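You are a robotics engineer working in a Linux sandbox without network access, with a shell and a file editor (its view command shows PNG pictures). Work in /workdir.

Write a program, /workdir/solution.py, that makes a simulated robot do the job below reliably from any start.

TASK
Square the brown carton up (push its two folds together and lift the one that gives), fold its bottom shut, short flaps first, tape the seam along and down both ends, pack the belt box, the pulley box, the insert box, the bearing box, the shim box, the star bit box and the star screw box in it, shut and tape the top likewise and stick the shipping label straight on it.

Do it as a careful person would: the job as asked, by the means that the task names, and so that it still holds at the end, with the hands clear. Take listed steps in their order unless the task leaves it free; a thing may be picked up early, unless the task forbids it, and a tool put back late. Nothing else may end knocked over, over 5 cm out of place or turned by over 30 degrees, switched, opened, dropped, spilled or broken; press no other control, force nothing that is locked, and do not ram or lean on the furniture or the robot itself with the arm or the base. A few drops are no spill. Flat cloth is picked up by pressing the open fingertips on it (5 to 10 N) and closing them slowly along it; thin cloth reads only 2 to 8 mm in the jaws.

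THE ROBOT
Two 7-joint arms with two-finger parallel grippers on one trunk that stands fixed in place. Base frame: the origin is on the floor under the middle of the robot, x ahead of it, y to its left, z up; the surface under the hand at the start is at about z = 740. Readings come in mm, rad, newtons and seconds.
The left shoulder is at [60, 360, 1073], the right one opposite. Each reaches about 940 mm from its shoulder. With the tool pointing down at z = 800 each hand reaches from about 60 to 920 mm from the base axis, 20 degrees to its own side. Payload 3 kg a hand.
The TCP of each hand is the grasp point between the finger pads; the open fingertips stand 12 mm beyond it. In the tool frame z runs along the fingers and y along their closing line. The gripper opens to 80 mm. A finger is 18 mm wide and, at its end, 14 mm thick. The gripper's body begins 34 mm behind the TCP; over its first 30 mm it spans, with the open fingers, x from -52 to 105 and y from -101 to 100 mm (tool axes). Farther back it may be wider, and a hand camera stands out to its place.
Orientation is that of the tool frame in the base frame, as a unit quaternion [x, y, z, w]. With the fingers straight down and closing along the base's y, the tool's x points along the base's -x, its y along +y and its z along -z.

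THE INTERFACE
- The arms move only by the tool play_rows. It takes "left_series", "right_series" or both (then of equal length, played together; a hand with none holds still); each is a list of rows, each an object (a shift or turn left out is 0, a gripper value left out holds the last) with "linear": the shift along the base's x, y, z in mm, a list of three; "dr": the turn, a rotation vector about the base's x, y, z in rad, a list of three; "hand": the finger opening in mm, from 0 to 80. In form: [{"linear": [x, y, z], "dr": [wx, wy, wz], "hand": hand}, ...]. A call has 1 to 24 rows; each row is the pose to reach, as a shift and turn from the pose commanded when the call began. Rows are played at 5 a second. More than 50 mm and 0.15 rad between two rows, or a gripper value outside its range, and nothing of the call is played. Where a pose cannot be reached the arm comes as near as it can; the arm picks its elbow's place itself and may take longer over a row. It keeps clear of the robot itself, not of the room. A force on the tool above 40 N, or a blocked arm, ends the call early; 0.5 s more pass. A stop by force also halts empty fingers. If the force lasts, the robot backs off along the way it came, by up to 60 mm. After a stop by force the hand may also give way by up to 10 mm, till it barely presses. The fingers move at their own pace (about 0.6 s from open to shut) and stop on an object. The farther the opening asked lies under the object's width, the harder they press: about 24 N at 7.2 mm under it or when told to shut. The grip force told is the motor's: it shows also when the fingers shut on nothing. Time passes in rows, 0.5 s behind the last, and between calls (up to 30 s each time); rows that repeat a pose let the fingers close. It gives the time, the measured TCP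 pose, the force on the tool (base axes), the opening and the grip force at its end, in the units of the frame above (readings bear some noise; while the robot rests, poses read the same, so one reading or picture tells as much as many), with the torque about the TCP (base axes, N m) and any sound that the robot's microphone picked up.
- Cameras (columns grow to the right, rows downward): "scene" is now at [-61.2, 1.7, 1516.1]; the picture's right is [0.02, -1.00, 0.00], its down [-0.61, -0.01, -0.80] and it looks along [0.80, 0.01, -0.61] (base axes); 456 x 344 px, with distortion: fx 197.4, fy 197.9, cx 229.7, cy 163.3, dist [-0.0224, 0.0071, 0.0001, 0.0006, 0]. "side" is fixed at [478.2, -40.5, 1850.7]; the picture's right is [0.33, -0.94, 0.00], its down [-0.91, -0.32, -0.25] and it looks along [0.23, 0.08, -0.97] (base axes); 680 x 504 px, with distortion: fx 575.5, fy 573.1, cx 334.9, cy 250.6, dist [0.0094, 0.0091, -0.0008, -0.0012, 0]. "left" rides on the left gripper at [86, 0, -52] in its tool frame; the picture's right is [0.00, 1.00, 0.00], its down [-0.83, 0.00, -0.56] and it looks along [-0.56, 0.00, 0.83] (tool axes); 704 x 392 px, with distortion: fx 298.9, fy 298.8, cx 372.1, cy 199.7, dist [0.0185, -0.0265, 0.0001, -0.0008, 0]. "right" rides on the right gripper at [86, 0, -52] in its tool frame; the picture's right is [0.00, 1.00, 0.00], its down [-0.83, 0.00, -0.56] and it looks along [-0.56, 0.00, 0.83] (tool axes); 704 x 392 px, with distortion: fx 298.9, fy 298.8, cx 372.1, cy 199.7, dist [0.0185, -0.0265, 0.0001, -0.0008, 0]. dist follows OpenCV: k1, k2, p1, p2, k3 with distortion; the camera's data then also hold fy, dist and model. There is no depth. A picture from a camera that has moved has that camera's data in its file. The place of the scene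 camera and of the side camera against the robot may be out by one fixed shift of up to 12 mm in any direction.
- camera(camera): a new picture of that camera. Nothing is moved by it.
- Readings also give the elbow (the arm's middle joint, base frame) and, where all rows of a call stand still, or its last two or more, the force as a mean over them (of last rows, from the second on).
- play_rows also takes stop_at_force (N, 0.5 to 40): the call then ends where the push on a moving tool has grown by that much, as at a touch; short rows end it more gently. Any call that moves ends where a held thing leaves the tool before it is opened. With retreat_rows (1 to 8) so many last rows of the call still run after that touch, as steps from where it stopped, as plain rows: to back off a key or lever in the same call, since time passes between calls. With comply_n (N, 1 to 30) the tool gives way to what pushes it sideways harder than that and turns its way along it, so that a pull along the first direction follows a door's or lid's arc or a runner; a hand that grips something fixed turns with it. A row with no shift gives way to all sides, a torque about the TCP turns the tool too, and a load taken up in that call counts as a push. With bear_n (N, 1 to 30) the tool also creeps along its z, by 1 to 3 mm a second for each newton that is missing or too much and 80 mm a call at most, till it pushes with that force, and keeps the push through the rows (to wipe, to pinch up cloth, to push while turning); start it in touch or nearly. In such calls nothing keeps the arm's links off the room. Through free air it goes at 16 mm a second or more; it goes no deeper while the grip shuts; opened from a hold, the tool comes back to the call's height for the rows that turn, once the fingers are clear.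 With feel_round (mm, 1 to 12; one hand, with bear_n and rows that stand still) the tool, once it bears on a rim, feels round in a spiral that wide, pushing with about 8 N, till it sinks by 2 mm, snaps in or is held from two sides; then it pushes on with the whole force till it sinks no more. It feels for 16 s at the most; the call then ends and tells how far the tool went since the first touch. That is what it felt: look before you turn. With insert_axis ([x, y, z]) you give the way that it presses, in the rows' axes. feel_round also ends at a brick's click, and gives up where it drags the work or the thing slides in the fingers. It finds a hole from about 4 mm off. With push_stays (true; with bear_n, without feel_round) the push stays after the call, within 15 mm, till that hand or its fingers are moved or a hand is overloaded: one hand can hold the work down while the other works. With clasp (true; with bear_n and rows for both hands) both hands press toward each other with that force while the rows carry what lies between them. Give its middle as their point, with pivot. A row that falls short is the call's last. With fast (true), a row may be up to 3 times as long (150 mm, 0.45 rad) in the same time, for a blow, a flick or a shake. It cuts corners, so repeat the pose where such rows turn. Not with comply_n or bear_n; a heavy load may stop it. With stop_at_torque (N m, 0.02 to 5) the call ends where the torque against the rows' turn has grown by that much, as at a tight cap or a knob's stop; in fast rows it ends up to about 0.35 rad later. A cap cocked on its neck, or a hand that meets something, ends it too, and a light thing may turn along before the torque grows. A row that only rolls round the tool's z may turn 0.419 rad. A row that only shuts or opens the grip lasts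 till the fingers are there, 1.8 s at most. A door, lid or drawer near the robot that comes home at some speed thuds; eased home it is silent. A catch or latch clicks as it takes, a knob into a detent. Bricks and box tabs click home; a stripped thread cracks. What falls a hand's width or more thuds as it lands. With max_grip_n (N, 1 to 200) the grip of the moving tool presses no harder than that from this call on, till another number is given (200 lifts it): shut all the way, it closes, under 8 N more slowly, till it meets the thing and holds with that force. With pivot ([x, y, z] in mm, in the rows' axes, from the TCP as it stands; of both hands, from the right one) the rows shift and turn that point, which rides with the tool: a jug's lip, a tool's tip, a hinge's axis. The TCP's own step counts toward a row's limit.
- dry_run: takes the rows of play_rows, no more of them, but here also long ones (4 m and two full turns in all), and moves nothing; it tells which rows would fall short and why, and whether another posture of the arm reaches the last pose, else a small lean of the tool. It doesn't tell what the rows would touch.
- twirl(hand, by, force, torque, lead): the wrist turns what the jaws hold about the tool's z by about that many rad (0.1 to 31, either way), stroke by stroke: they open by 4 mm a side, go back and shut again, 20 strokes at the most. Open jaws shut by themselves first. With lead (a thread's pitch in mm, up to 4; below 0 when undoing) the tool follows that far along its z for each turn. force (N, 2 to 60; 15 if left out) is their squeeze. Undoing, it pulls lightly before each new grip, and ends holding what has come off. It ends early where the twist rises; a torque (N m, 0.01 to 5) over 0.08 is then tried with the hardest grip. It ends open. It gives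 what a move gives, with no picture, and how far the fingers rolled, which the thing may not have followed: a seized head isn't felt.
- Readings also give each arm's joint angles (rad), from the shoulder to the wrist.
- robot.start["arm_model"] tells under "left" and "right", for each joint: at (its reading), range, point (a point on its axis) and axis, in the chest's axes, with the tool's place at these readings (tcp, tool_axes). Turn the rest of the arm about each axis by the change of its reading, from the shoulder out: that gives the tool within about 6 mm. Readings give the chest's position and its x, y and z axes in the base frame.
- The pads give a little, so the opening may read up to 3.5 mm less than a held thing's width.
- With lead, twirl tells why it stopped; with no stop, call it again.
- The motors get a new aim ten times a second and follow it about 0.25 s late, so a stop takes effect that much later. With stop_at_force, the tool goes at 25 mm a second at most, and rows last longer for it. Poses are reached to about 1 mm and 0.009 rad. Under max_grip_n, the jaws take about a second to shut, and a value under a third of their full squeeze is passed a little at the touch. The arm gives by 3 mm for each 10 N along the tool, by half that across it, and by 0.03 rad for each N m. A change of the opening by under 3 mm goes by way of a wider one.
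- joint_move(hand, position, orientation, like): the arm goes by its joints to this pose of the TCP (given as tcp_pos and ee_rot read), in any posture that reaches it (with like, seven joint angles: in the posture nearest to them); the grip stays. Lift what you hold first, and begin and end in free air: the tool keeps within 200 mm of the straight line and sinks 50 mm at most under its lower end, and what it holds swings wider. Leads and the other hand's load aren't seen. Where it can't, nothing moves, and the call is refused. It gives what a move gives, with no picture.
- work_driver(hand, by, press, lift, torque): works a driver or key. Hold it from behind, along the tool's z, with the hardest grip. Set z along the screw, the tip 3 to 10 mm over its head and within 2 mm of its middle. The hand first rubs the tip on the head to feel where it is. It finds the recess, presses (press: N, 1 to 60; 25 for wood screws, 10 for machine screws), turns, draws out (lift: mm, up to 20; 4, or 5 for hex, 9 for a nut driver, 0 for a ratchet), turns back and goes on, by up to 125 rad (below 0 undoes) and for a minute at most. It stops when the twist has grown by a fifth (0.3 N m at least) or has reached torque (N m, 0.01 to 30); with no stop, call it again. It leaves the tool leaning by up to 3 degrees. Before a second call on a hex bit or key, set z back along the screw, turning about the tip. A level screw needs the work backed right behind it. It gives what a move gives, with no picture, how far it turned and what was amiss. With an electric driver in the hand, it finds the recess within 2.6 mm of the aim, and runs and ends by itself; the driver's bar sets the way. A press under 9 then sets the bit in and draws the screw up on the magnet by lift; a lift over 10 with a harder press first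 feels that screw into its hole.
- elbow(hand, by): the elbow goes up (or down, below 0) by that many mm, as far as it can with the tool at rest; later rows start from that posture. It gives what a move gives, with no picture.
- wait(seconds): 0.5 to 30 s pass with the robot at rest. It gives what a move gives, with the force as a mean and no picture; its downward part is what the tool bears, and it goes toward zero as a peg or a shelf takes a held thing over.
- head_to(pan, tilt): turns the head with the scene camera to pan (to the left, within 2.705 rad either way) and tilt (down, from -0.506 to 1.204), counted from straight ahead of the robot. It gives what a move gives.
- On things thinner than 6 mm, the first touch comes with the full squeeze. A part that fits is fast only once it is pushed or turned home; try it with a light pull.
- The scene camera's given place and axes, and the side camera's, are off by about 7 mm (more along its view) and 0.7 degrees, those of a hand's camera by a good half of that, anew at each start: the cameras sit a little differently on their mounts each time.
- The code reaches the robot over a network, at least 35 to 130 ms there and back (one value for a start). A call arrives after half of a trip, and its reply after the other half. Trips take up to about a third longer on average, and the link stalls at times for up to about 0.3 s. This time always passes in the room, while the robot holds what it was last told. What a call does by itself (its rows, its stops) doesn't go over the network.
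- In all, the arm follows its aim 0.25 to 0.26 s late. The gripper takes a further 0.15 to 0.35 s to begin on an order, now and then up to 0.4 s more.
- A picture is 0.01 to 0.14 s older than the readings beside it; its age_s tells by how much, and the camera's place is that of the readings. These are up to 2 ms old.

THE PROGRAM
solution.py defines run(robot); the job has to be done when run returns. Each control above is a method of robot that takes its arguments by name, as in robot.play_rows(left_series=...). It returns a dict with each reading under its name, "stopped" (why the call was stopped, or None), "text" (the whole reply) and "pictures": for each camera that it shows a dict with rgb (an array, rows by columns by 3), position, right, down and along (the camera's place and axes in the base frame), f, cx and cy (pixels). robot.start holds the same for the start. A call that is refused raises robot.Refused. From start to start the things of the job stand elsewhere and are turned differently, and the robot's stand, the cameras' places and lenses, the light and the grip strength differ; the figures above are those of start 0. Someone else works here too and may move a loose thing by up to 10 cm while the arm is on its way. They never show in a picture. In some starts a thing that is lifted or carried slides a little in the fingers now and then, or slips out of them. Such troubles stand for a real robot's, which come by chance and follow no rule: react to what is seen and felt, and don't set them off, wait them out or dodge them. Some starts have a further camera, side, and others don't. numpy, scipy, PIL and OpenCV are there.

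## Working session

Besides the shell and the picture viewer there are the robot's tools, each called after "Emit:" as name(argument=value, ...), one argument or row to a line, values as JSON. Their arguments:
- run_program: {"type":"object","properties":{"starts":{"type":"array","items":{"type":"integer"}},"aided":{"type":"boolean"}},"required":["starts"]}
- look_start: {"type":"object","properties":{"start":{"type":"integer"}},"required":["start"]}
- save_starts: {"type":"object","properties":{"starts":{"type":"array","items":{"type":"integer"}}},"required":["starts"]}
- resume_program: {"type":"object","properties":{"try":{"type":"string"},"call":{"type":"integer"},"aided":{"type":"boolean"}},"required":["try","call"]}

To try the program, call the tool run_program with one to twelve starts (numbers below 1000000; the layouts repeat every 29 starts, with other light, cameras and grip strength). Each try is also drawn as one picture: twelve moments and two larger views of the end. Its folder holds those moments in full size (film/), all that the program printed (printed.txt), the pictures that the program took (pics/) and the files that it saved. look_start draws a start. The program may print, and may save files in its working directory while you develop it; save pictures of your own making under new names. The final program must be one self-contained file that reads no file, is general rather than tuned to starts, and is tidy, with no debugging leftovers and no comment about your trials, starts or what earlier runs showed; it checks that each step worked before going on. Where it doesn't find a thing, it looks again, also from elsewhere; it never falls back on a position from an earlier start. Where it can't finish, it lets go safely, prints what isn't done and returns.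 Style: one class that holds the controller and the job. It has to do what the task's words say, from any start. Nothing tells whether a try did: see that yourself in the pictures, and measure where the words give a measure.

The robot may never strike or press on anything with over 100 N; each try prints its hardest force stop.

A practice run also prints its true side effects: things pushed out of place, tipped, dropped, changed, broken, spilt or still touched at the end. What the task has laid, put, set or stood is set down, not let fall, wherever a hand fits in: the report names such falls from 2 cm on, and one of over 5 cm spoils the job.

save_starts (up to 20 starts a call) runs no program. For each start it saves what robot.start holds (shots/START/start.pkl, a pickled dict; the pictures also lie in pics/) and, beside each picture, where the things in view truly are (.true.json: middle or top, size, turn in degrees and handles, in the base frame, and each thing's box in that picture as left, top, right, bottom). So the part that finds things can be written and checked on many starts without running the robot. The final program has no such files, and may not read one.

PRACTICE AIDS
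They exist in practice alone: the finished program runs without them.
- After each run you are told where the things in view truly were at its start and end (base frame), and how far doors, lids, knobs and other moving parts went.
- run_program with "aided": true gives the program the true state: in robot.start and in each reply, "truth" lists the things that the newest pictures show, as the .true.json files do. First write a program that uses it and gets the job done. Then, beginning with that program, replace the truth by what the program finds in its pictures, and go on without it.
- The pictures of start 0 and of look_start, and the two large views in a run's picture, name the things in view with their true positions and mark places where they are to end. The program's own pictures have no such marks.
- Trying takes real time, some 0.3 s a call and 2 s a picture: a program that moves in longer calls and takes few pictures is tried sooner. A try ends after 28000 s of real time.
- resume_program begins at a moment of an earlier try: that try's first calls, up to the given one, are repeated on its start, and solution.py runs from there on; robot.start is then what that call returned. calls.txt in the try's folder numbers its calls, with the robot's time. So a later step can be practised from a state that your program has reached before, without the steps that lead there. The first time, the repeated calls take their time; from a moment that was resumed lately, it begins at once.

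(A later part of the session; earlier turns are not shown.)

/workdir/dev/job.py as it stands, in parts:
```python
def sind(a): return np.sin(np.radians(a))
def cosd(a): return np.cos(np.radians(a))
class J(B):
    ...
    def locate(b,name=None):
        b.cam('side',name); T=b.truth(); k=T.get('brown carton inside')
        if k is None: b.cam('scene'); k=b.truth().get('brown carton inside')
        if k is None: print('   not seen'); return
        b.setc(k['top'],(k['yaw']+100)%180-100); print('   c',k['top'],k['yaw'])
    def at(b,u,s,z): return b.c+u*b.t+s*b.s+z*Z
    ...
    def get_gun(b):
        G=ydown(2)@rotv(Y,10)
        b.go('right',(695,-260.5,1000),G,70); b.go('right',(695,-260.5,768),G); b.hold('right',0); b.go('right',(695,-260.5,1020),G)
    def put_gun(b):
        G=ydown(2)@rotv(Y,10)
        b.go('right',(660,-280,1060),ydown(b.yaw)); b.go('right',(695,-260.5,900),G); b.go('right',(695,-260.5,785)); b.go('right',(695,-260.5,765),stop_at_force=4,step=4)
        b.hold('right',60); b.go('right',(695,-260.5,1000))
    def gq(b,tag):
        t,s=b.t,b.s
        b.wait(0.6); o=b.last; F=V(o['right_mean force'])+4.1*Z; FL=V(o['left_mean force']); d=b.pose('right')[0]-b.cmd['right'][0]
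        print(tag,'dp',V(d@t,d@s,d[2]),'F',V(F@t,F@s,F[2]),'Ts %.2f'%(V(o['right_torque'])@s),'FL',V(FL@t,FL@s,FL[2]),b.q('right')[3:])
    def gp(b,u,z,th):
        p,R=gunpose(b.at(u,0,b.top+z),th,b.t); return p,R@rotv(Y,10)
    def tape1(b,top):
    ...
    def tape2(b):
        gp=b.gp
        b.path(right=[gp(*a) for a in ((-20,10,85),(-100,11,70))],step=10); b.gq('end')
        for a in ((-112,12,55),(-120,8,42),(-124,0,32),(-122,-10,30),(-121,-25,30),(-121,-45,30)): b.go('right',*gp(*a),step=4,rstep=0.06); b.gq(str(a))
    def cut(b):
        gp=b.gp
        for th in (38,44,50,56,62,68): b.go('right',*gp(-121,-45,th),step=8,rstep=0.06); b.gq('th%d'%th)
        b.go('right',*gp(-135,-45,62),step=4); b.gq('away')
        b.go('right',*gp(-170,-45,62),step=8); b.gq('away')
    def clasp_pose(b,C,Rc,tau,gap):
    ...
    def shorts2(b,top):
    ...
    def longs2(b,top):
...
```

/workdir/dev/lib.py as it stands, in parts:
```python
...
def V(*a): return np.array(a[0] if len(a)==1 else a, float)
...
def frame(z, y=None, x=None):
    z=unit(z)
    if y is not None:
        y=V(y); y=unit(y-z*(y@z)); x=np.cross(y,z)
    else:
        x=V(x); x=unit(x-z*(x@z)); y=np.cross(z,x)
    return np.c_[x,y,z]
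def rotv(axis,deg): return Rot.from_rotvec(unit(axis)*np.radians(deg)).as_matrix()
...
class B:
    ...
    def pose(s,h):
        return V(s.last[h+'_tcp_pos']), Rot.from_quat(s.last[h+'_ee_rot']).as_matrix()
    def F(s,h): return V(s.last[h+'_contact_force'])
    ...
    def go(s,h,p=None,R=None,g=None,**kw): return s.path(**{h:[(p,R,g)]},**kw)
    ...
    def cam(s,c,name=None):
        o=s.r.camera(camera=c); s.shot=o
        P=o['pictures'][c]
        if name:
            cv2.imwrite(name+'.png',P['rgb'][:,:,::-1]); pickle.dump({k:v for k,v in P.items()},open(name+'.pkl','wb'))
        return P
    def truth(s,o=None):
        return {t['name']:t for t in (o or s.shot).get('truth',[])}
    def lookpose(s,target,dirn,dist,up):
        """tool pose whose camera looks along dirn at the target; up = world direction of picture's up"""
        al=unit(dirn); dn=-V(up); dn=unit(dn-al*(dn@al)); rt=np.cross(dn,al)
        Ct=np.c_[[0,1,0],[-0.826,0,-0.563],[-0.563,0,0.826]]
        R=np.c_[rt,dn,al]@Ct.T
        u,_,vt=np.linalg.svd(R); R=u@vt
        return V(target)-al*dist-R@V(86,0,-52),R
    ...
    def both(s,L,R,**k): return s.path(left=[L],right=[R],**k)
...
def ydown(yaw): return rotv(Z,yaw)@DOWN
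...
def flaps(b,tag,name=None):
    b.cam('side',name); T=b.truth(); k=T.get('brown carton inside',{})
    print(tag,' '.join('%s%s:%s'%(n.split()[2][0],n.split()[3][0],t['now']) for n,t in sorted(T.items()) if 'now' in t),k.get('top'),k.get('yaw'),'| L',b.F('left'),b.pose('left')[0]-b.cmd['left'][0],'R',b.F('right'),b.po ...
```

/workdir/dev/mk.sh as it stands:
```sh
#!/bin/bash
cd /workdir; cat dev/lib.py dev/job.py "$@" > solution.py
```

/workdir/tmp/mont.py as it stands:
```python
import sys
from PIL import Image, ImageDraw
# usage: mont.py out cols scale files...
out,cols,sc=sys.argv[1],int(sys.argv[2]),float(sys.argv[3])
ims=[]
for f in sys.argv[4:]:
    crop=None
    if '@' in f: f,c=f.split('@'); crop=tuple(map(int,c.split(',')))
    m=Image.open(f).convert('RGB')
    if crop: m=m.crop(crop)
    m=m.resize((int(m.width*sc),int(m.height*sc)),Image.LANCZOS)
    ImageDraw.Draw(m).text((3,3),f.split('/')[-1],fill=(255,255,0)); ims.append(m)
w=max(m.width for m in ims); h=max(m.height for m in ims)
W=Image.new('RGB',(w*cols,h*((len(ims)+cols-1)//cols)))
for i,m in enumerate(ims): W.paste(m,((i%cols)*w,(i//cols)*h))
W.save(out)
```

Emit:
resume_program(
  try="035_start5",
  call=222,
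  aided=true,
)

```text
start 5: the program ran to its end; ended at 641 s after 161 calls; force stops 0; side effects: none; picture: runs/044_start5/film.png
truly, at the start (base frame, mm): brown carton middle [725.0, 130.0, 742.0], turned -90.0 degrees; belt box middle [710.0, 320.0, 754.0], turned -92.0 degrees; brown carton inside top [680.0, 130.0, 823.0], turned -90.0 degrees; pulley box middle [800.0, 310.0, 755.0], turned -86.0 degrees; insert box middle [625.0, 315.0, 751.0], turned -87.0 degrees; bearing box middle [640.0, 415.0, 754.0], turned -95.0 degrees; shim box middle [885.0, 340.0, 750.0], turned -88.0 degrees; star bit box middle [805.0, 415.0, 750.0], turned -94.0 degrees; star screw box middle [725.0, 420.0, 751.0], turned -84.0 degrees; shipping label middle [845.0, -380.0, 815.0], turned -90.0 degrees; brown carton back bottom flap middle [634.0, -30.0, 751.0], turned to 0.0 degrees (shut 90.0, open 0.0); brown carton back wall middle [725.0, -30.0, 751.0], turned to 178.0 degrees (shut 90.0, open 0.0); brown carton front bottom flap middle [634.0, 130.0, 742.0], turned to 0.0 degrees (shut 90.0, open 0.0); brown carton left bottom flap middle [638.0, 160.0, 748.0], turned to 0.0 degrees (shut 90.0, open 0.0); brown carton left wall middle [725.0, 160.0, 748.0], turned to 2.0 degrees (shut 90.0, open 0.0); red tape gun middle [744.0, -241.0, 769.0], turned 2.0 degrees
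truly, at the end (base frame, mm): brown carton middle [648.0, -95.0, 793.0], turned 164.0 degrees; belt box middle [661.0, -48.0, 758.0], turned 74.0 degrees; brown carton inside top [671.0, -16.0, 748.0], turned 164.0 degrees; pulley box middle [681.0, 26.0, 758.0], turned -106.0 degrees; insert box middle [661.0, -52.0, 783.0], turned 74.0 degrees; bearing box middle [681.0, 25.0, 787.0], turned -106.0 degrees; shim box middle [662.0, -52.0, 804.0], turned 164.0 degrees; star bit box middle [682.0, 22.0, 811.0], turned -106.0 degrees; star screw box middle [660.0, -52.0, 825.0], turned 74.0 degrees; shipping label middle [845.0, -380.0, 815.0], turned -90.0 degrees; brown carton front top flap middle [639.0, -125.0, 868.0], turned to -51.9 degrees (shut 90.0, open 0.0); red tape gun middle [748.0, -241.0, 769.0], turned 2.0 degrees; brown carton left top flap middle [791.0, -51.0, 878.0], turned to -18.7 degrees (shut 90.0, open 0.0); brown carton right top flap middle [530.0, 25.0, 860.0], turned to -59.4 degrees (shut 90.0, open 0.0); brown carton back top flap middle [703.0, 93.0, 869.0], turned to -51.1 degrees (shut 90.0, open 0.0); label feeder middle [871.0, -380.0, 777.0], turned -90.0 degrees
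truly, parts that move: brown carton back bottom flap turns from 90 (shut) to 0 (open) degrees: 0 at the start, 0 to 90 on the way, 89.9 at the end; brown carton back wall turns from 90 (shut) to 0 (open) degrees: 178 at the start, 90.1 to 178 on the way, 90.1 at the end; brown carton front bottom flap turns from 90 (shut) to 0 (open) degrees: 0 at the start, 0 to 90 on the way, 89.9 at the end; brown carton left bottom flap turns from 90 (shut) to 0 (open) degrees: 0 at the start, 0 to 89.7 on the way, 89.7 at the end; brown carton left wall turns from 90 (shut) to 0 (open) degrees: 2 at the start, 2 to 89.9 on the way, 89.9 at the end; brown carton right top flap turns from 90 (shut) to 0 (open) degrees: 0.3 at the start, -100.6 to 0.3 on the way, -59.4 at the end; brown carton right wall turns from 90 (shut) to 0 (open) degrees: 89.9 at the start, 89.9 to 89.9 on the way, 89.9 at the end; brown carton right bottom flap turns from 90 (shut) to 0 (open) degrees: 89.7 at the start, 89.7 to 89.7 on the way, 89.7 at the end
-1.7  0.4  0.4] F[ 0.1 -0.   0.1] g53.5 r dp[-1.   1.3  1.1] F[-0.1  0.2  0.1] g0.0 
in True t474 l dp[-2.7 -0.3  0.6] F[-0.1 -0.  -0.9] g53.5 r dp[-0.7  1.1  1.3] F[ 0.2  0.  -0.2] g0.0 
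touch at -0.1 t477 l dp[0. 0. 0.] F[-0.5  0.1 -0. ] g53.5 r dp[-0.7  1.   1.3] F[-0.  -0.  -0.1] g0.0 
   pulley box [ -2.   43.1 758. ] -90.0 0
   c [671.0, -16.0, 748.0] 164.0
insert box -87.0 25 0 42
grip t492 l dp[ 0.4  0.2 -1.1] F[0.1 0.3 0.1] g41.8 r dp[-0.9  1.3  1.4] F[-0.2 -0.1  0. ] g0.0 
in True t506 l dp[ 1.6 -0.5 -0.5] F[ 0.   0.  -0.8] g41.8 r dp[-0.7  1.1  1.2] F[0.  0.  0.3] g0.0 
touch at -1.4 t509 l dp[-1.2 -0.1 -0.1] F[0.1 0.1 0.1] g41.8 r dp[-0.7  1.1  1.2] F[-0.4  0.2 -0.2] g0.0 
   insert box [  0.3 -37.4 782. ] 90.0 0
   c [671.0, -16.0, 748.0] 164.0
bearing box -95.0 25 0 44
grip t525 l dp[-0.4 -0.6  0.6] F[0.  0.  0.1] g43.8 r dp[-0.7  1.1  1.3] F[ 0.1  0.1 -0.1] g0.0 
in True t537 l dp[-1.   1.3 -2.5] F[-0.  -0.1 -1. ] g43.8 r dp[-0.7  1.3  1.1] F[0.  0.1 0.1] g0.0 
touch at 0.0 t540 l dp[-0.9  0.  -0.1] F[0.3 0.7 0.4] g43.8 r dp[-0.7  1.3  1.2] F[0.3 0.1 0. ] g0.0 
   bearing box [ -1.7  42.2 787. ] -90.0 0
   c [671.0, -16.0, 748.0] 164.0
shim box -178.0 25 0 58
grip t555 l dp[-0.5 -0.7  1.8] F[-0.1  0.2 -0.4] g57.2 r dp[-0.8  1.2  1.2] F[-0.   0.1 -0.1] g0.0 
in True t570 l dp[ 2.7 -0.7  1.1] F[ 0.1 -0.1 -0.3] g57.2 r dp[-0.9  1.2  1.1] F[ 0.2  0.4 -0.1] g0.0 
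touch at 1.5 t573 l dp[ 0.  -0.2 -0.1] F[-0.2  0.1  0.4] g57.2 r dp[-0.9  1.2  1.2] F[ 0.1 -0.1 -0.1] g0.0 
   shim box [  1.3 -37.1 804. ] 180.0 0
   c [671.0, -16.0, 748.0] 164.0
star bit box -94.0 25 0 28
grip t590 l dp[-1.1 -1.7 -0.2] F[ 0.3 -0.2  0.2] g27.5 r dp[-0.7  1.3  0.6] F[-0.1  0.1  0.1] g0.0 
in True t600 l dp[ 0.3 -0.7 -1.3] F[-0.1  0.2 -0.2] g27.5 r dp[-0.9  1.2  0.8] F[ 0.1  0.  -0.1] g0.0 
touch at -0.7 t603 l dp[0. 0. 0.] F[0.1 0.2 0.3] g27.5 r dp[-0.9  1.2  0.8] F[ 0.2 -0.1  0.1] g0.0 
   star bit box [  0.1  39.6 811. ] -90.0 0
   c [671.0, -16.0, 748.0] 164.0
star screw box -84.0 25 0 34
grip t617 l dp[-1.4 -0.2 -0.1] F[ 0.  -0.   0.2] g33.6 r dp[-1.   1.2  1. ] F[-0.  -0.   0.1] g0.0 
in True t629 l dp[-0.5 -1.3 -2.1] F[-0.2 -0.2 -0.5] g33.6 r dp[-1.   1.4  1.2] F[-0.  -0.1  0.2] g0.0 
touch at -0.9 t632 l dp[0. 0. 0.] F[-0.1  0.1  0.4] g33.6 r dp[-1.   1.4  1.2] F[-0.1  0.2 -0.1] g0.0 
   star screw box [ -0.7 -37.6 825. ] 90.0 0
packed bt:-51.1 fb:89.9 ft:-51.9 lt:-18.7 rt:-59.4 None None | L [ 0.  -0.8  0.5] [ 1.4 -2.   0.1] R [-0.8 -0.4 -1.3] [-1.   1.2  1.1]
```

```bash
cd /workdir; R=runs/044_start5; grep -n "TXT" $R/printed.txt | cut -c1-200; grep -n "belt box \[" $R/printed.txt;  tail -1 $R/calls.txt
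cat > dev/e26.py <<'EOF'
def run(robot):
    b=J(robot); b.locate(); b.shorts2(844); b.both(((560,300,1080),ydown(-90)),((560,-300,1080),ydown(70))); b.locate('s0'); b.longs2(844); b.both(((560,300,1080),ydown(-90)),((560,-300,1080),ydown(30))); b.locate('s1')
EOF
dev/mk.sh dev/e26.py
```

```text
13:   belt box [ -0.8 -33.5 757. ] 90.0 0
383 640.7 s camera
```

Emit:
resume_program(
  try="044_start5",
  call=383,
  aided=true,
)

```text
start 5: the program ran to its end; ended at 726 s after 52 calls; force stops 0; side effects: none; picture: runs/045_start5/film.png
truly, at the start (base frame, mm): brown carton middle [725.0, 130.0, 742.0], turned -90.0 degrees; belt box middle [710.0, 320.0, 754.0], turned -92.0 degrees; brown carton inside top [680.0, 130.0, 823.0], turned -90.0 degrees; pulley box middle [800.0, 310.0, 755.0], turned -86.0 degrees; insert box middle [625.0, 315.0, 751.0], turned -87.0 degrees; bearing box middle [640.0, 415.0, 754.0], turned -95.0 degrees; shim box middle [885.0, 340.0, 750.0], turned -88.0 degrees; star bit box middle [805.0, 415.0, 750.0], turned -94.0 degrees; star screw box middle [725.0, 420.0, 751.0], turned -84.0 degrees; shipping label middle [845.0, -380.0, 815.0], turned -90.0 degrees; brown carton back bottom flap middle [634.0, -30.0, 751.0], turned to 0.0 degrees (shut 90.0, open 0.0); brown carton back wall middle [725.0, -30.0, 751.0], turned to 178.0 degrees (shut 90.0, open 0.0); brown carton front bottom flap middle [634.0, 130.0, 742.0], turned to 0.0 degrees (shut 90.0, open 0.0); brown carton left bottom flap middle [638.0, 160.0, 748.0], turned to 0.0 degrees (shut 90.0, open 0.0); brown carton left wall middle [725.0, 160.0, 748.0], turned to 2.0 degrees (shut 90.0, open 0.0); red tape gun middle [744.0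, -241.0, 769.0], turned 2.0 degrees
truly, at the end (base frame, mm): brown carton middle [644.0, -95.0, 792.0], turned 164.0 degrees; belt box middle [658.0, -49.0, 757.0], turned 74.0 degrees; pulley box middle [677.0, 25.0, 758.0], turned -106.0 degrees; insert box middle [658.0, -52.0, 782.0], turned 74.0 degrees; bearing box middle [677.0, 24.0, 787.0], turned -106.0 degrees; shim box middle [658.0, -53.0, 803.0], turned 164.0 degrees; star bit box middle [679.0, 21.0, 811.0], turned -106.0 degrees; star screw box middle [656.0, -52.0, 824.0], turned 74.0 degrees; shipping label middle [845.0, -380.0, 815.0], turned -90.0 degrees; brown carton front top flap middle [653.0, -66.0, 870.0], turned to 48.4 degrees (shut 90.0, open 0.0); brown carton back top flap middle [681.0, 32.0, 870.0], turned to 48.9 degrees (shut 90.0, open 0.0); red tape gun middle [748.0, -241.0, 769.0], turned 2.0 degrees; brown carton right top flap middle [599.0, 3.0, 841.0], turned to 87.1 degrees (shut 90.0, open 0.0); brown carton back wall middle [690.0, 62.0, 792.0], turned to 90.1 degrees (shut 90.0, open 0.0); brown carton left top flap middle [736.0, -37.0, 841.0], turned to 87.0 degrees (shut 90.0, open 0.0); brown carton right wall middle [560.0, 14.0, 792.0], turned to 89.9 degrees (shut 90.0, open 0.0)
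truly, parts that move: brown carton back bottom flap turns from 90 (shut) to 0 (open) degrees: 0 at the start, 0 to 90 on the way, 89.9 at the end; brown carton back wall turns from 90 (shut) to 0 (open) degrees: 178 at the start, 90.1 to 178 on the way, 90.1 at the end; brown carton front bottom flap turns from 90 (shut) to 0 (open) degrees: 0 at the start, 0 to 90 on the way, 90 at the end; brown carton left bottom flap turns from 90 (shut) to 0 (open) degrees: 0 at the start, 0 to 89.7 on the way, 89.7 at the end; brown carton left wall turns from 90 (shut) to 0 (open) degrees: 2 at the start, 2 to 89.9 on the way, 89.9 at the end; brown carton right top flap turns from 90 (shut) to 0 (open) degrees: 0.3 at the start, -100.6 to 95.7 on the way, 87.1 at the end; brown carton right wall turns from 90 (shut) to 0 (open) degrees: 89.9 at the start, 89.9 to 89.9 on the way, 89.9 at the end; brown carton right bottom flap turns from 90 (shut) to 0 (open) degrees: 89.7 at the start, 89.7 to 89.7 on the way, 89.7 at the end
   c [671.0, -16.0, 748.0] 164.0
pre t650 l dp[-1.2  4.9  1.8] F[-0.2  0.1 -0.2] g0.3 r dp[-1.5 -1.7 -0.4] F[-0.1 -0.2  0. ] g0.0  [1.25, 0.42, -0.43, 2.5, 0.63, -0.18, -0.03] [-0.04, 1.24, 0.97, 0.91, -1.13, 1.22, -2.12]
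short bt:-51.1 ft:-51.9 lt:5.9 lw:89.9 rt:-30.2 rw:89.9 [671.0, -16.0, 748.0] 164.0 | L [-1.6  0.8 -0.4] [-0.8  3.1  2.1] R [ 2.1 -0.3 -0.4] [-0.6 -1.5  0.4] 
short bt:-51.1 ft:-51.9 lt:20.6 lw:89.9 rt:-0.7 rw:89.9 [670.0, -16.0, 748.0] 164.0 | L [-1.8 -1.2 -0.1] [-1.1  3.2  0.2] R [ 2.  -0.4  1.6] [-0.2  0.5  0.5] 
short bt:-51.1 ft:-51.9 lt:34.7 lw:89.9 rt:30.3 rw:89.9 [668.0, -16.0, 748.0] 164.0 | L [-0.9  0.9  0.2] [-1.2  3.4 -0.1] R [ 3.3 -2.   2.8] [ 0.4 -0.6  2.1] 
short lb:89.7 lt:95.7 lw:89.9 rb:89.7 rt:94.9 rw:89.9 [668.0, -16.0, 748.0] 164.0 | L [2.1 0.5 3.6] [-1.5  3.1  2.2] R [ 1.3 -3.1  3.5] [ 0.5 -0.6  1.5] 
rel bt:-51.0 ft:-51.9 lt:56.6 lw:89.9 rt:54.5 rw:89.9 [668.0, -15.0, 748.0] 164.0 | L [ 0.7 -0.7 -0.1] [-2.4  3.2 -3.8] R [-0.8 -0.2 -0.3] [-1.7 -1.9 -2.2] 
   c [668.0, -15.0, 748.0] 164.0
pressed ft:-51.9 lb:89.7 lt:91.4 lw:89.9 rt:91.6 rw:89.9 [668.0, -16.0, 748.0] 164.0 | L [0.2 0.2 0.2] [-2.1  2.8 -0.6] R [-0.9 -0.3  4.8] [-0.1 -0.1  1.6] 
long1 bt:80.2 bw:90.1 ft:-51.9 lt:92.0 lw:89.9 rt:92.2 [667.0, -17.0, 748.0] 164.0 | L [3.2 5.6 6.4] [0.4 5.6 2.2] R [-1.4 -3.   4.1] [-0.2 -1.6  0.8] 
both bt:86.4 bw:90.1 ft:86.5 lt:89.5 lw:89.9 rt:89.5 [667.0, -17.0, 748.0] 164.0 | L [0.  2.2 6. ] [-1.7  2.5  3.3] R [ 1.  -2.4  5.1] [ 0.4 -0.4  3.6] 
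rel bt:48.9 bw:90.1 ft:48.4 lt:87.0 rt:87.1 rw:89.9 [667.0, -17.0, 748.0] 164.0 | L [ 0.1  0.4 -0.2] [-3.2  0.5  0.2] R [ 0.4 -0.5  0.7] [-1.2  1.1  1.1] 
   c [667.0, -17.0, 748.0] 164.0
```

```bash
cd /workdir; tail -1 runs/045_start5/calls.txt; python3 - <<'EOF'
s=open('dev/job.py').read()
s=s.replace("(-121,-25,30),(-121,-45,30)): b.go","(-121,-25,30),(-121,-45,30),(-121,-72,30)): b.go").replace("for th in (38,44,50,56,62,68): b.go('right',*gp(-121,-45,th)","for th in (38,44,50,56): b.go('right',*gp(-121,-72,th)").replace("gp(-135,-45,62)","gp(-135,-72,56)").replace("gp(-170,-45,62)","gp(-170,-60,56)")
s=s.replace("F=V(o['right_mean force'])+4.1*Z;","F=V(o['right_mean force'])+4.1*Z; tag=tag+str([l for l in o['text'].split('\\n') if 'heard' in l] or '');")
open('dev/job.py','w').write(s)
EOF
cat > dev/e27.py <<'EOF'
def run(robot):
    b=J(robot); b.locate(); b.get_gun(); b.tape1(848); b.tape2(); b.cut(); flaps(b,'cut','s0')
    b.go('left',b.cmd['left'][0]+V(0,60,150)); b.go('right',*b.gp(-170,120,80)); b.put_gun(); b.locate('s1')
    b.go('right',(560,-300,1080))
    b.go('left',(560,200,1050),ydown(-60)); b.go('left',*b.lookpose(b.at(-113,0,800),b.t-0.7*Z,250,-Z)); b.cam('left','l0'); b.cam('scene','c0')
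EOF
dev/mk.sh dev/e27.py
```

```text
435 725.6 s camera
```

Emit:
resume_program(
  try="045_start5",
  call=435,
  aided=true,
)

```text
start 5: the program ran to its end; ended at 838 s after 68 calls; force stops 0; side effects: none; picture: runs/046_start5/film.png
truly, at the start (base frame, mm): brown carton middle [725.0, 130.0, 742.0], turned -90.0 degrees; belt box middle [710.0, 320.0, 754.0], turned -92.0 degrees; brown carton inside top [680.0, 130.0, 823.0], turned -90.0 degrees; pulley box middle [800.0, 310.0, 755.0], turned -86.0 degrees; insert box middle [625.0, 315.0, 751.0], turned -87.0 degrees; bearing box middle [640.0, 415.0, 754.0], turned -95.0 degrees; shim box middle [885.0, 340.0, 750.0], turned -88.0 degrees; star bit box middle [805.0, 415.0, 750.0], turned -94.0 degrees; star screw box middle [725.0, 420.0, 751.0], turned -84.0 degrees; shipping label middle [845.0, -380.0, 815.0], turned -90.0 degrees; brown carton back bottom flap middle [634.0, -30.0, 751.0], turned to 0.0 degrees (shut 90.0, open 0.0); brown carton back wall middle [725.0, -30.0, 751.0], turned to 178.0 degrees (shut 90.0, open 0.0); brown carton front bottom flap middle [634.0, 130.0, 742.0], turned to 0.0 degrees (shut 90.0, open 0.0); brown carton left bottom flap middle [638.0, 160.0, 748.0], turned to 0.0 degrees (shut 90.0, open 0.0); brown carton left wall middle [725.0, 160.0, 748.0], turned to 2.0 degrees (shut 90.0, open 0.0); red tape gun middle [744.0, -241.0, 769.0], turned 2.0 degrees
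truly, at the end (base frame, mm): brown carton middle [584.0, -60.0, 792.0], turned 149.0 degrees; shipping label middle [845.0, -380.0, 815.0], turned -90.0 degrees; brown carton right top flap middle [566.0, 47.0, 839.0], turned to 89.9 degrees (shut 90.0, open 0.0); brown carton right wall middle [531.0, 69.0, 792.0], turned to 89.9 degrees (shut 90.0, open 0.0); brown carton front top flap middle [605.0, -25.0, 843.0], turned to 90.2 degrees (shut 90.0, open 0.0); brown carton back top flap middle [648.0, 45.0, 843.0], turned to 89.8 degrees (shut 90.0, open 0.0); brown carton right bottom flap middle [566.0, 47.0, 745.0], turned to 89.7 degrees (shut 90.0, open 0.0); brown carton back wall middle [669.0, 80.0, 792.0], turned to 90.1 degrees (shut 90.0, open 0.0); brown carton left top flap middle [687.0, -27.0, 839.0], turned to 89.9 degrees (shut 90.0, open 0.0); brown carton left wall middle [722.0, -48.0, 792.0], turned to 89.9 degrees (shut 90.0, open 0.0); red tape gun middle [748.0, -241.0, 769.0], turned 2.0 degrees; label feeder middle [871.0, -380.0, 777.0], turned -90.0 degrees
truly, parts that move: brown carton back bottom flap turns from 90 (shut) to 0 (open) degrees: 0 at the start, 0 to 90 on the way, 90 at the end; brown carton back wall turns from 90 (shut) to 0 (open) degrees: 178 at the start, 90.1 to 178 on the way, 90.1 at the end; brown carton front bottom flap turns from 90 (shut) to 0 (open) degrees: 0 at the start, 0 to 90 on the way, 90 at the end; brown carton left bottom flap turns from 90 (shut) to 0 (open) degrees: 0 at the start, 0 to 89.7 on the way, 89.7 at the end; brown carton left wall turns from 90 (shut) to 0 (open) degrees: 2 at the start, 2 to 89.9 on the way, 89.9 at the end; brown carton front top flap turns from 90 (shut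) to 0 (open) degrees: -51.9 at the start, -51.9 to 90.2 on the way, 90.2 at the end; brown carton left top flap turns from 90 (shut) to 0 (open) degrees: -18.7 at the start, -18.7 to 95.9 on the way, 89.9 at the end; brown carton right top flap turns from 90 (shut) to 0 (open) degrees: -59.4 at the start, -59.4 to 95.7 on the way, 89.9 at the end
   c [667.0, -17.0, 748.0] 164.0
held bt:85.1 bw:90.1 ft:85.4 lt:89.4 rt:89.4 [667.0, -17.0, 748.0] 164.0 | L [-2.8  1.3 10. ] [3.1 3.  5.1] R [ 0.7 -0.5 -4.3] [-4.3  0.1  2.8] 
pre dp [-0.6 -0.9  0.1] F [-0.1  0.  -0. ] Ts -0.00 FL [-1.7 -0.3  9.9] [1.01, 0.68, 0.74, 1.29]
  TXT ['heard: rip']
wall dp [ 1.6 -1.   0.8] F [5.1 0.2 0.6] Ts -0.94 FL [-1.9  0.1 10.4] [1.14, 0.74, 0.7, 1.2]
  TXT ['heard: snap, rip, rip, rip']
top dp [ 2.9 -1.2  3.9] F [ 8.5 -0.5  7.4] Ts -1.76 FL [-1.9 -0.3  9.1] [1.7, 0.82, 0.42, 0.81]
L dp [0.4 0.3 3.5] F [ 5.1 -0.2  6.8] Ts -0.94 FL [-1.3 -1.1  5. ] [1.71, 0.83, 0.42, 0.82]
  TXT ['heard: rip, rip']
end dp [-0.6  1.4  2.9] F [0.4 0.3 7.6] Ts -0.34 FL [-2.7  1.3  4.4] [2.23, 1.65, 0.26, -0.3]
(-112, 12, 55) dp [-0.9  0.   1.9] F [ 0.4 -0.1  4.1] Ts -0.21 FL [-2.5  1.5  4.7] [2.33, 1.84, 0.31, -0.74]
(-120, 8, 42) dp [-0.5  0.9  1.1] F [0.8 0.2 8.1] Ts -0.82 FL [-2.4  1.2  4.9] [2.39, 1.93, 0.39, -1.08]
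(-124, 0, 32) dp [-0.4  0.9  2.8] F [ 0.2  0.  10.1] Ts -1.25 FL [-2.   1.   4.5] [2.43, 1.97, 0.45, -1.32]
(-122, -10, 30) dp [-0.4  1.1  3.8] F [-1.4  0.2 11.6] Ts -1.46 FL [-1.5  0.9  4.1] [2.43, 1.95, 0.48, -1.36]
(-121, -25, 30) dp [-1.7  0.8  3.5] F [-1.1 -0.1 11.9] Ts -1.57 FL [-1.9  1.   4.5] [2.42, 1.93, 0.48, -1.38]
(-121, -45, 30) dp [-2.1  0.6  2.4] F [-1.3 -0.2 12.5] Ts -1.88 FL [-1.5  1.   4.4] [2.4, 1.89, 0.5, -1.4]
  TXT ['heard: rip']
(-121, -72, 30) dp [-0.1  1.1  3.5] F [-1.4 -0.7 13.8] Ts -2.36 FL [-1.3  0.9  4. ] [2.38, 1.85, 0.53, -1.42]
  TXT ['heard: rip']
th38 dp [-0.5  0.4  4.2] F [-1.2 -0.2 15.4] Ts -2.45 FL [-1.1  0.9  4.4] [2.37, 1.81, 0.51, -1.23]
th44 dp [-1.1  1.5  5. ] F [-1.3 -0.3 16.6] Ts -2.67 FL [-1.2  0.9  4. ] [2.36, 1.8, 0.49, -1.1]
  TXT ['heard: rip']
th50 dp [-2.1  1.4  6. ] F [-1.  -0.3 18.1] Ts -2.84 FL [-0.6  1.2  4.2] [2.34, 1.76, 0.48, -0.96]
  TXT ['heard: rip']
th56 dp [-1.   1.   6.6] F [-1.6 -0.3 20.5] Ts -3.11 FL [-0.2  0.7  4. ] [2.32, 1.72, 0.47, -0.82]
  TXT ['heard: rip']
away dp [ 0.  -0.   6.5] F [ 1.5  0.1 18.4] Ts -3.08 FL [-0.6  0.6  4.6] [2.34, 1.76, 0.48, -0.87]
  TXT ['heard: rip']
away dp [ 0.9 -0.1  4. ] F [ 1.  -0.3 10.3] Ts -1.54 FL [-1.1  0.4  4.7] [2.4, 1.92, 0.48, -0.97]
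cut bt:89.8 bw:90.1 ft:90.2 lt:89.9 lw:89.9 rt:89.9 None None | L [-1.   0.2  4.3] [2.7 4.  2.1] R [ 0.2 -0.6  5.5] [ 0.9 -0.4  4. ] 
  TXT ['heard: snap']
   not seen
```

```bash
cd /workdir; R=runs/046_start5; ls $R/film $R/pics | tr '\n' ' '; python3 tmp/mont.py tmp/m.png 2 1.1 $R/s0.png $R/s1.png $R/l0.png $R/c0.png@120,100,340,250
```

```text
runs/046_start5/film: 00_641s.png 01_676s.png 02_676s.png 03_719s.png 04_757s.png 05_757s.png 06_798s.png 07_798s.png 08_833s.png 09_838s.png 10_838s.png 11_838s.png  runs/046_start5/pics: 492_side.json 492_side.png 493_side.json 493_side.png 501_side.json 501_side.png 547_side.json 547_side.png 556_side.json 556_side.png 557_scene.json 557_scene.png 561_left.json 561_left.png 562_scene.json 562_scene.png 
```

View /workdir/tmp/m.png

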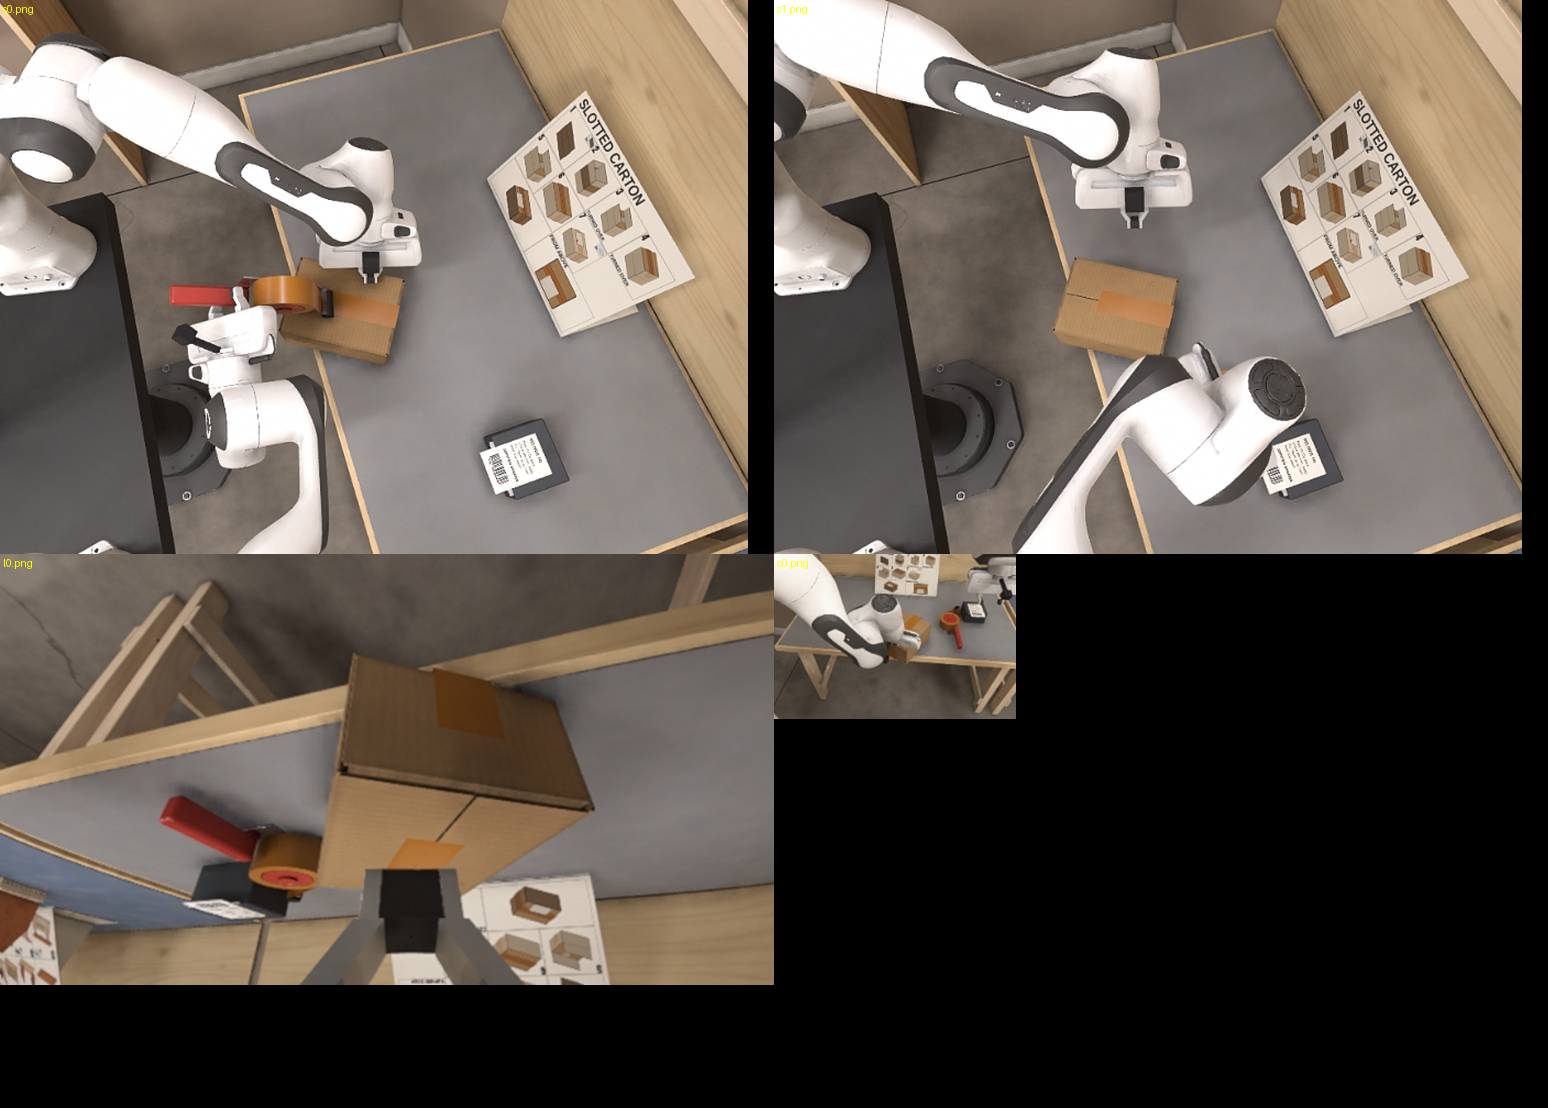

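View /workdir/runs/046_start5/film.png

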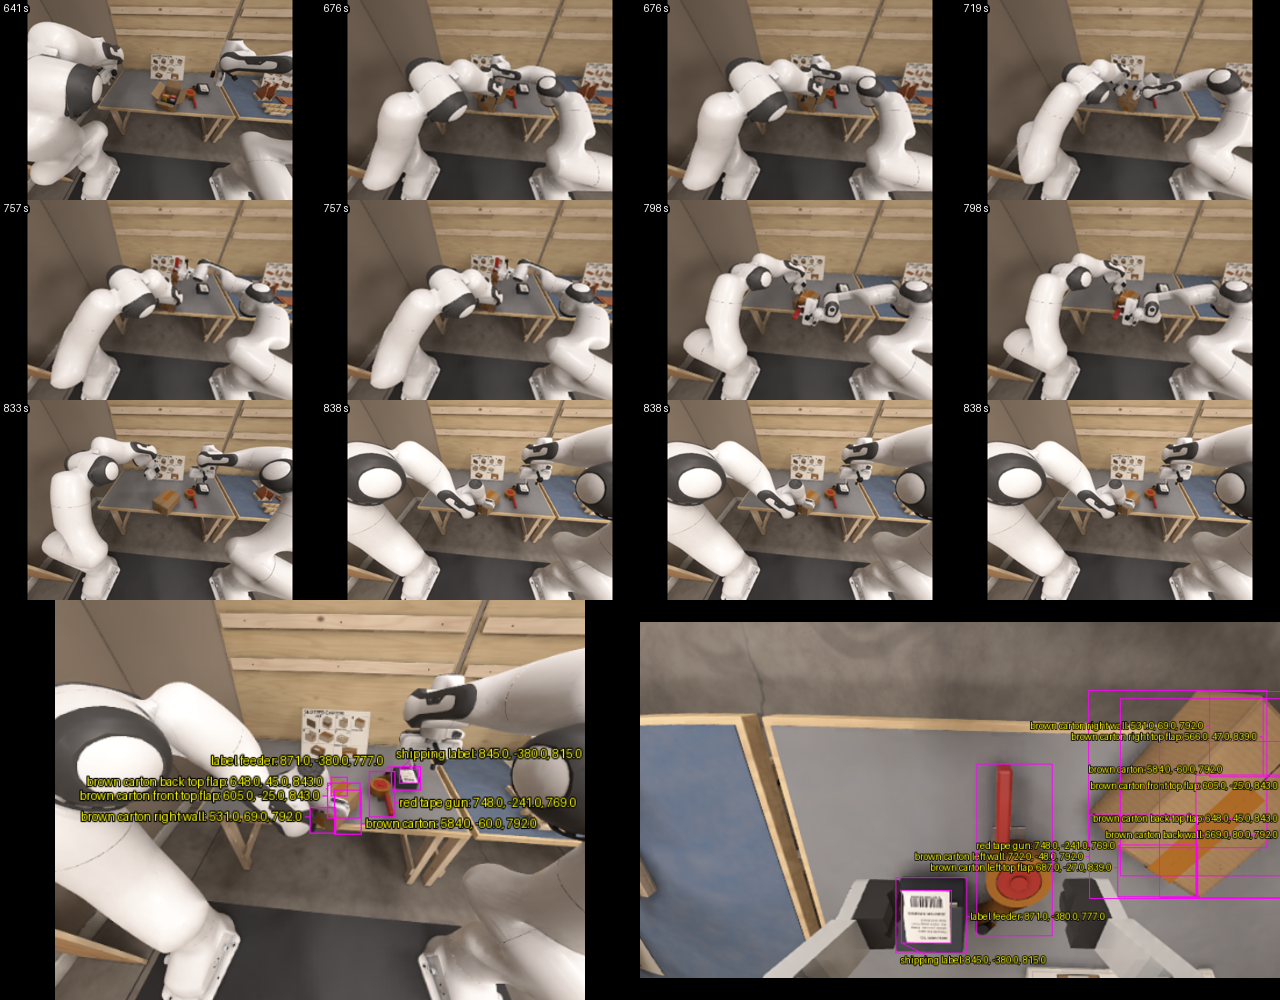

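```bash
cd /workdir; grep -v "^truly" runs/034_start5/printed.txt | tail -28 | cut -c1-150; python3 - <<'EOF'
s=open('dev/job.py').read()
i=s.index("        print(tag,'dp',V(d@t")
j=s.index("    def gp(b,u,z,th)")
s=s[:i]+'''        b.cam('side'); T=b.truth(); ex=''
        w=T.get('brown carton back wall')
        if w: sw=rotv(Z,w['yaw'])@Y; sw*=np.sign(sw@s); dc=V(w['centre'])-81.8*sw-b.c; ex+=' carton %.0f %.0f %.1f'%(dc@t,dc@s,np.degrees(np.arcsin(-sw@t)))
        g=T.get('red tape gun')
        if g: ex+=' gun %s'%(b.pose('right')[1]@rotv(Y,-10)).T.dot(V(g['centre'])-b.pose('right')[0])
        print(tag,'dp',V(d@t,d@s,d[2]),'F',V(F@t,F@s,F[2]),'Ts %.2f'%(V(o['right_torque'])@s),'g%.1f'%o['right_finger_gap'],'FL',V(FL@t,FL@s,FL[2]),ex)
'''+s[j:]
open('dev/job.py','w').write(s)
EOF
cat > dev/e27.py <<'EOF'
def run(robot):
    b=J(robot); b.locate(); b.get_gun(); top=848
    c,t,s=b.c,b.t,b.s; b.top=top; gp=b.gp
    f=t*sind(30)-Z*cosd(30); RL=frame(f,x=-t)
    tip=lambda z,u=-20:b.at(u,0,top+z+4.5)-12*f
    b.go('left',tip(100),RL,80); b.go('left',tip(45)); b.go('left',tip(-7),step=8); flaps(b,'held')
    b.go('right',(690,-280,top+150),ydown(b.yaw-40))
    b.go('right',*gp(165,40,85)); b.go('right',*gp(140,-45,105)); b.gq('pre')
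    b.go('right',*gp(120,-45,105),step=4); b.gq('wall')
    for a in ((120,-20,105),(120,0,105),(120,8,103),(118,15,100),(112,19,100),(105,18,97),(98,12,95),(85,10,90),(55,10,90)): b.go('right',*gp(*a),step=5); b.gq(str(a))
    b.go('left',tip(25)); b.go('left',tip(50,-60)+100*s); b.gq('off')
    f2=-s*sind(35)-Z*cosd(35); R2=frame(f2,x=s)
    b.go('left',b.at(10,120,top+50),R2,80); b.go('left',b.at(0,64,top+20)-12*f2); b.go('left',b.at(0,64,top+5-8)-12*f2,step=5); b.gq('L')
    for a in ((20,10,87),(-20,10,85),(-60,10,78),(-100,11,70)): b.go('right',*gp(*a),step=10); b.gq(str(a))
    for a in ((-112,12,55),(-120,8,42),(-124,0,32),(-122,-10,30),(-121,-25,30),(-121,-45,30)): b.go('right',*gp(*a),step=4,rstep=0.06); b.gq(str(a))
EOF
dev/mk.sh dev/e27.py
```

```text
wall dp [ 1.5 -0.1  0.6] F [ 5.3 -0.2 -0.3] Ts -0.98 FL [-2.4  0.1 10.4] [1.36, 1.28, 0.66, 1.0]
  TXT ['heard: rip, rip']
  TXT ['heard: rip, rip']
top dp [-2.2  0.5  6.7] F [ 1.8  0.1 16. ] Ts 0.26 FL [ 0.8 -0.1  3.9] [1.76, 1.53, 0.53, 0.57]
L dp [-2.9  0.5  6.6] F [ 1.1  0.2 15.7] Ts 0.41 FL [-0.9 -0.8  7.8] [1.76, 1.54, 0.53, 0.58]
t1 bb:90.3 bw:90.1 fb:90.3 lb:90.0 rb:90.0 [666.0, -23.0, 916.0] -23.0 | L [-1.6 -0.2  7.6] [0.1 0.3 3.7] R [ 1.1  0.8 12.4] [-2.5  1.6  6.6] 
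  TXT ['heard: rip, rip, rip, rip']
end dp [-1.5  1.5  4.4] F [ 1.4  0.6 16.5] Ts -0.75 FL [-1.2 -0.8  7.7] [2.23, 2.13, 0.53, -0.34]
(-112, 12, 55) dp [-1.5  1.3  1.6] F [ 0.4 -0.1  7.5] Ts -0.62 FL [-1.4 -0.3  8.3] [2.35, 2.26, 0.64, -0.64]
(-120, 8, 42) dp [-1.7  1.3  1.2] F [-1.4 -0.   2. ] Ts 0.23 FL [-0.4 -0.3  8.3] [2.42, 2.34, 0.72, -0.87]
  TXT ['heard: rip']
(-124, 0, 32) dp [-3.6  0.8  0.4] F [-1.5  0.1  0.4] Ts 0.48 FL [ 0.8 -0.2  8. ] [2.48, 2.38, 0.82, -1.06]
(-122, -10, 30) dp [-3.6  0.7  0.6] F [-3.8  0.5  0.2] Ts 0.76 FL [ 2.3 -0.3  7.7] [2.48, 2.38, 0.85, -1.1]
  TXT ['heard: rip']
(-121, -25, 30) dp [-3.3  0.4  0. ] F [-4.9  0.2  0.4] Ts 0.90 FL [ 3.3 -0.2  7.7] [2.48, 2.36, 0.87, -1.11]
  TXT ['heard: rip']
(-121, -45, 30) dp [-3.5  1.  -0.2] F [-4.2  0.1  0.1] Ts 0.87 FL [ 3.2 -0.5  7.8] [2.47, 2.35, 0.9, -1.15]
t2 bb:90.2 bw:90.1 fb:90.2 lb:89.9 rb:89.9 [668.0, -23.0, 916.0] -23.0 | L [ 2.1 -1.4  7.5] [1.6 0.4 4. ] R [-3.9  2.7 -3.7] [-2.8  2.3 -0.2] 
th38 dp [-2.9  0.8  1.2] F [-3.4 -0.3  0.3] Ts 0.79 FL [ 3.3 -0.3  7.2] [2.46, 2.32, 0.87, -0.99]
th44 dp [-2.1 -0.5  1.4] F [-3.  -0.  -0.5] Ts 0.79 FL [ 2.5 -0.1  7.7] [2.44, 2.3, 0.83, -0.88]
  TXT ['heard: snap']
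th50 dp [-2.7  1.1  0.9] F [-4.6 -0.1  0.6] Ts 0.89 FL [ 3.1 -0.2  7.3] [2.41, 2.28, 0.79, -0.77]
th56 dp [-3.8  0.4  0.3] F [-4.1 -0.2 -0.2] Ts 0.90 FL [3.1 0.1 7.4] [2.38, 2.25, 0.76, -0.65]
th62 dp [-4.7  2.2  1.8] F [-7.7  0.1  4.5] Ts 1.02 FL [ 4.1 -0.1  7.3] [2.35, 2.23, 0.73, -0.53]
th68 dp [-6.5  3.4  4.1] F [-10.4  -0.8  10.1] Ts 1.18 FL [4.4 0.3 7. ] [2.31, 2.21, 0.69, -0.43]
away dp [-1.8  1.   0.9] F [-0.2 -0.  -0.1] Ts 0.22 FL [ 2.1 -0.1  8. ] [2.37, 2.27, 0.74, -0.59]
away dp [-2.5  1.3  0.6] F [-0.3  0.1 -0. ] Ts 0.20 FL [ 2.3 -0.1  7.8] [2.43, 2.36, 0.76, -0.67]
cut bb:90.1 bw:90.1 fb:90.1 lb:89.8 rb:89.8 [668.0, -23.0, 916.0] -22.0 | L [ 0.5 -1.   8.2] [1.4 0.6 4. ] R [-0.3  0.1 -3.5] [-1.8  2.2  0.6] 
```

Emit:
resume_program(
  try="045_start5",
  call=435,
  aided=true,
)

```text
start 5: the program crashed; ended at 733 s after 6 calls; force stops 0; side effects: pk gun is still touched; picture: runs/047_start5/film.png
truly, at the start (base frame, mm): brown carton middle [725.0, 130.0, 742.0], turned -90.0 degrees; belt box middle [710.0, 320.0, 754.0], turned -92.0 degrees; brown carton inside top [680.0, 130.0, 823.0], turned -90.0 degrees; pulley box middle [800.0, 310.0, 755.0], turned -86.0 degrees; insert box middle [625.0, 315.0, 751.0], turned -87.0 degrees; bearing box middle [640.0, 415.0, 754.0], turned -95.0 degrees; shim box middle [885.0, 340.0, 750.0], turned -88.0 degrees; star bit box middle [805.0, 415.0, 750.0], turned -94.0 degrees; star screw box middle [725.0, 420.0, 751.0], turned -84.0 degrees; shipping label middle [845.0, -380.0, 815.0], turned -90.0 degrees; brown carton back bottom flap middle [634.0, -30.0, 751.0], turned to 0.0 degrees (shut 90.0, open 0.0); brown carton back wall middle [725.0, -30.0, 751.0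], turned to 178.0 degrees (shut 90.0, open 0.0); brown carton front bottom flap middle [634.0, 130.0, 742.0], turned to 0.0 degrees (shut 90.0, open 0.0); brown carton left bottom flap middle [638.0, 160.0, 748.0], turned to 0.0 degrees (shut 90.0, open 0.0); brown carton left wall middle [725.0, 160.0, 748.0], turned to 2.0 degrees (shut 90.0, open 0.0); red tape gun middle [744.0, -241.0, 769.0], turned 2.0 degrees
truly, at the end (base frame, mm): brown carton middle [644.0, -95.0, 792.0], turned 164.0 degrees; pulley box middle [677.0, 25.0, 758.0], turned -106.0 degrees; bearing box middle [677.0, 24.0, 787.0], turned -106.0 degrees; star bit box middle [679.0, 21.0, 811.0], turned -106.0 degrees; shipping label middle [845.0, -380.0, 815.0], turned -90.0 degrees; red tape gun middle [747.0, -242.0, 1020.0], turned 2.0 degrees; brown carton front top flap middle [653.0, -66.0, 870.0], turned to 48.4 degrees (shut 90.0, open 0.0); brown carton left top flap middle [736.0, -37.0, 841.0], turned to 87.0 degrees (shut 90.0, open 0.0); brown carton left wall middle [775.0, -48.0, 792.0], turned to 89.9 degrees (shut 90.0, open 0.0); label feeder middle [871.0, -380.0, 777.0], turned -90.0 degrees; brown carton back top flap middle [681.0, 32.0, 870.0], turned to 48.9 degrees (shut 90.0, open 0.0); brown carton right top flap middle [599.0, 3.0, 841.0], turned to 87.1 degrees (shut 90.0, open 0.0); brown carton left bottom flap middle [736.0, -36.0, 745.0], turned to 89.7 degrees (shut 90.0, open 0.0); brown carton right wall middle [560.0, 14.0, 792.0], turned to 89.9 degrees (shut 90.0, open 0.0); brown carton back wall middle [690.0, 62.0, 792.0], turned to 90.1 degrees (shut 90.0, open 0.0); brown carton back bottom flap middle [679.0, 23.0, 742.0], turned to 90.0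 degrees (shut 90.0, open 0.0)
truly, parts that move: brown carton back bottom flap turns from 90 (shut) to 0 (open) degrees: 0 at the start, 0 to 90 on the way, 90 at the end; brown carton back wall turns from 90 (shut) to 0 (open) degrees: 178 at the start, 90.1 to 178 on the way, 90.1 at the end; brown carton front bottom flap turns from 90 (shut) to 0 (open) degrees: 0 at the start, 0 to 0 on the way, 0 at the end; brown carton left bottom flap turns from 90 (shut) to 0 (open) degrees: 0 at the start, 0 to 89.7 on the way, 89.7 at the end; brown carton left wall turns from 90 (shut) to 0 (open) degrees: 2 at the start, 2 to 89.9 on the way, 89.9 at the end; brown carton front top flap turns from 90 (shut) to 0 (open) degrees: 48.4 at the start, 48.4 to 48.4 on the way, 48.4 at the end; brown carton back top flap turns from 90 (shut) to 0 (open) degrees: 48.9 at the start, 48.9 to 48.9 on the way, 48.9 at the end; brown carton right top flap turns from 90 (shut) to 0 (open) degrees: 87.1 at the start, 87.1 to 87.1 on the way, 87.1 at the end
   not seen
Traceback (most recent call last):
  File "solution.py", line 342, in run
    c,t,s=b.c,b.t,b.s; b.top=top; gp=b.gp
          ^^^
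AttributeError: 'J' object has no attribute 'c'. Did you mean: 'cq'?
```

```bash
cd /workdir; sed -i 's/b=J(robot); b.locate(); b.get_gun()/b=J(robot); b.setc((667,-17),-16); b.get_gun()/' dev/e27.py; dev/mk.sh dev/e27.py
```

```text
(no output)
```

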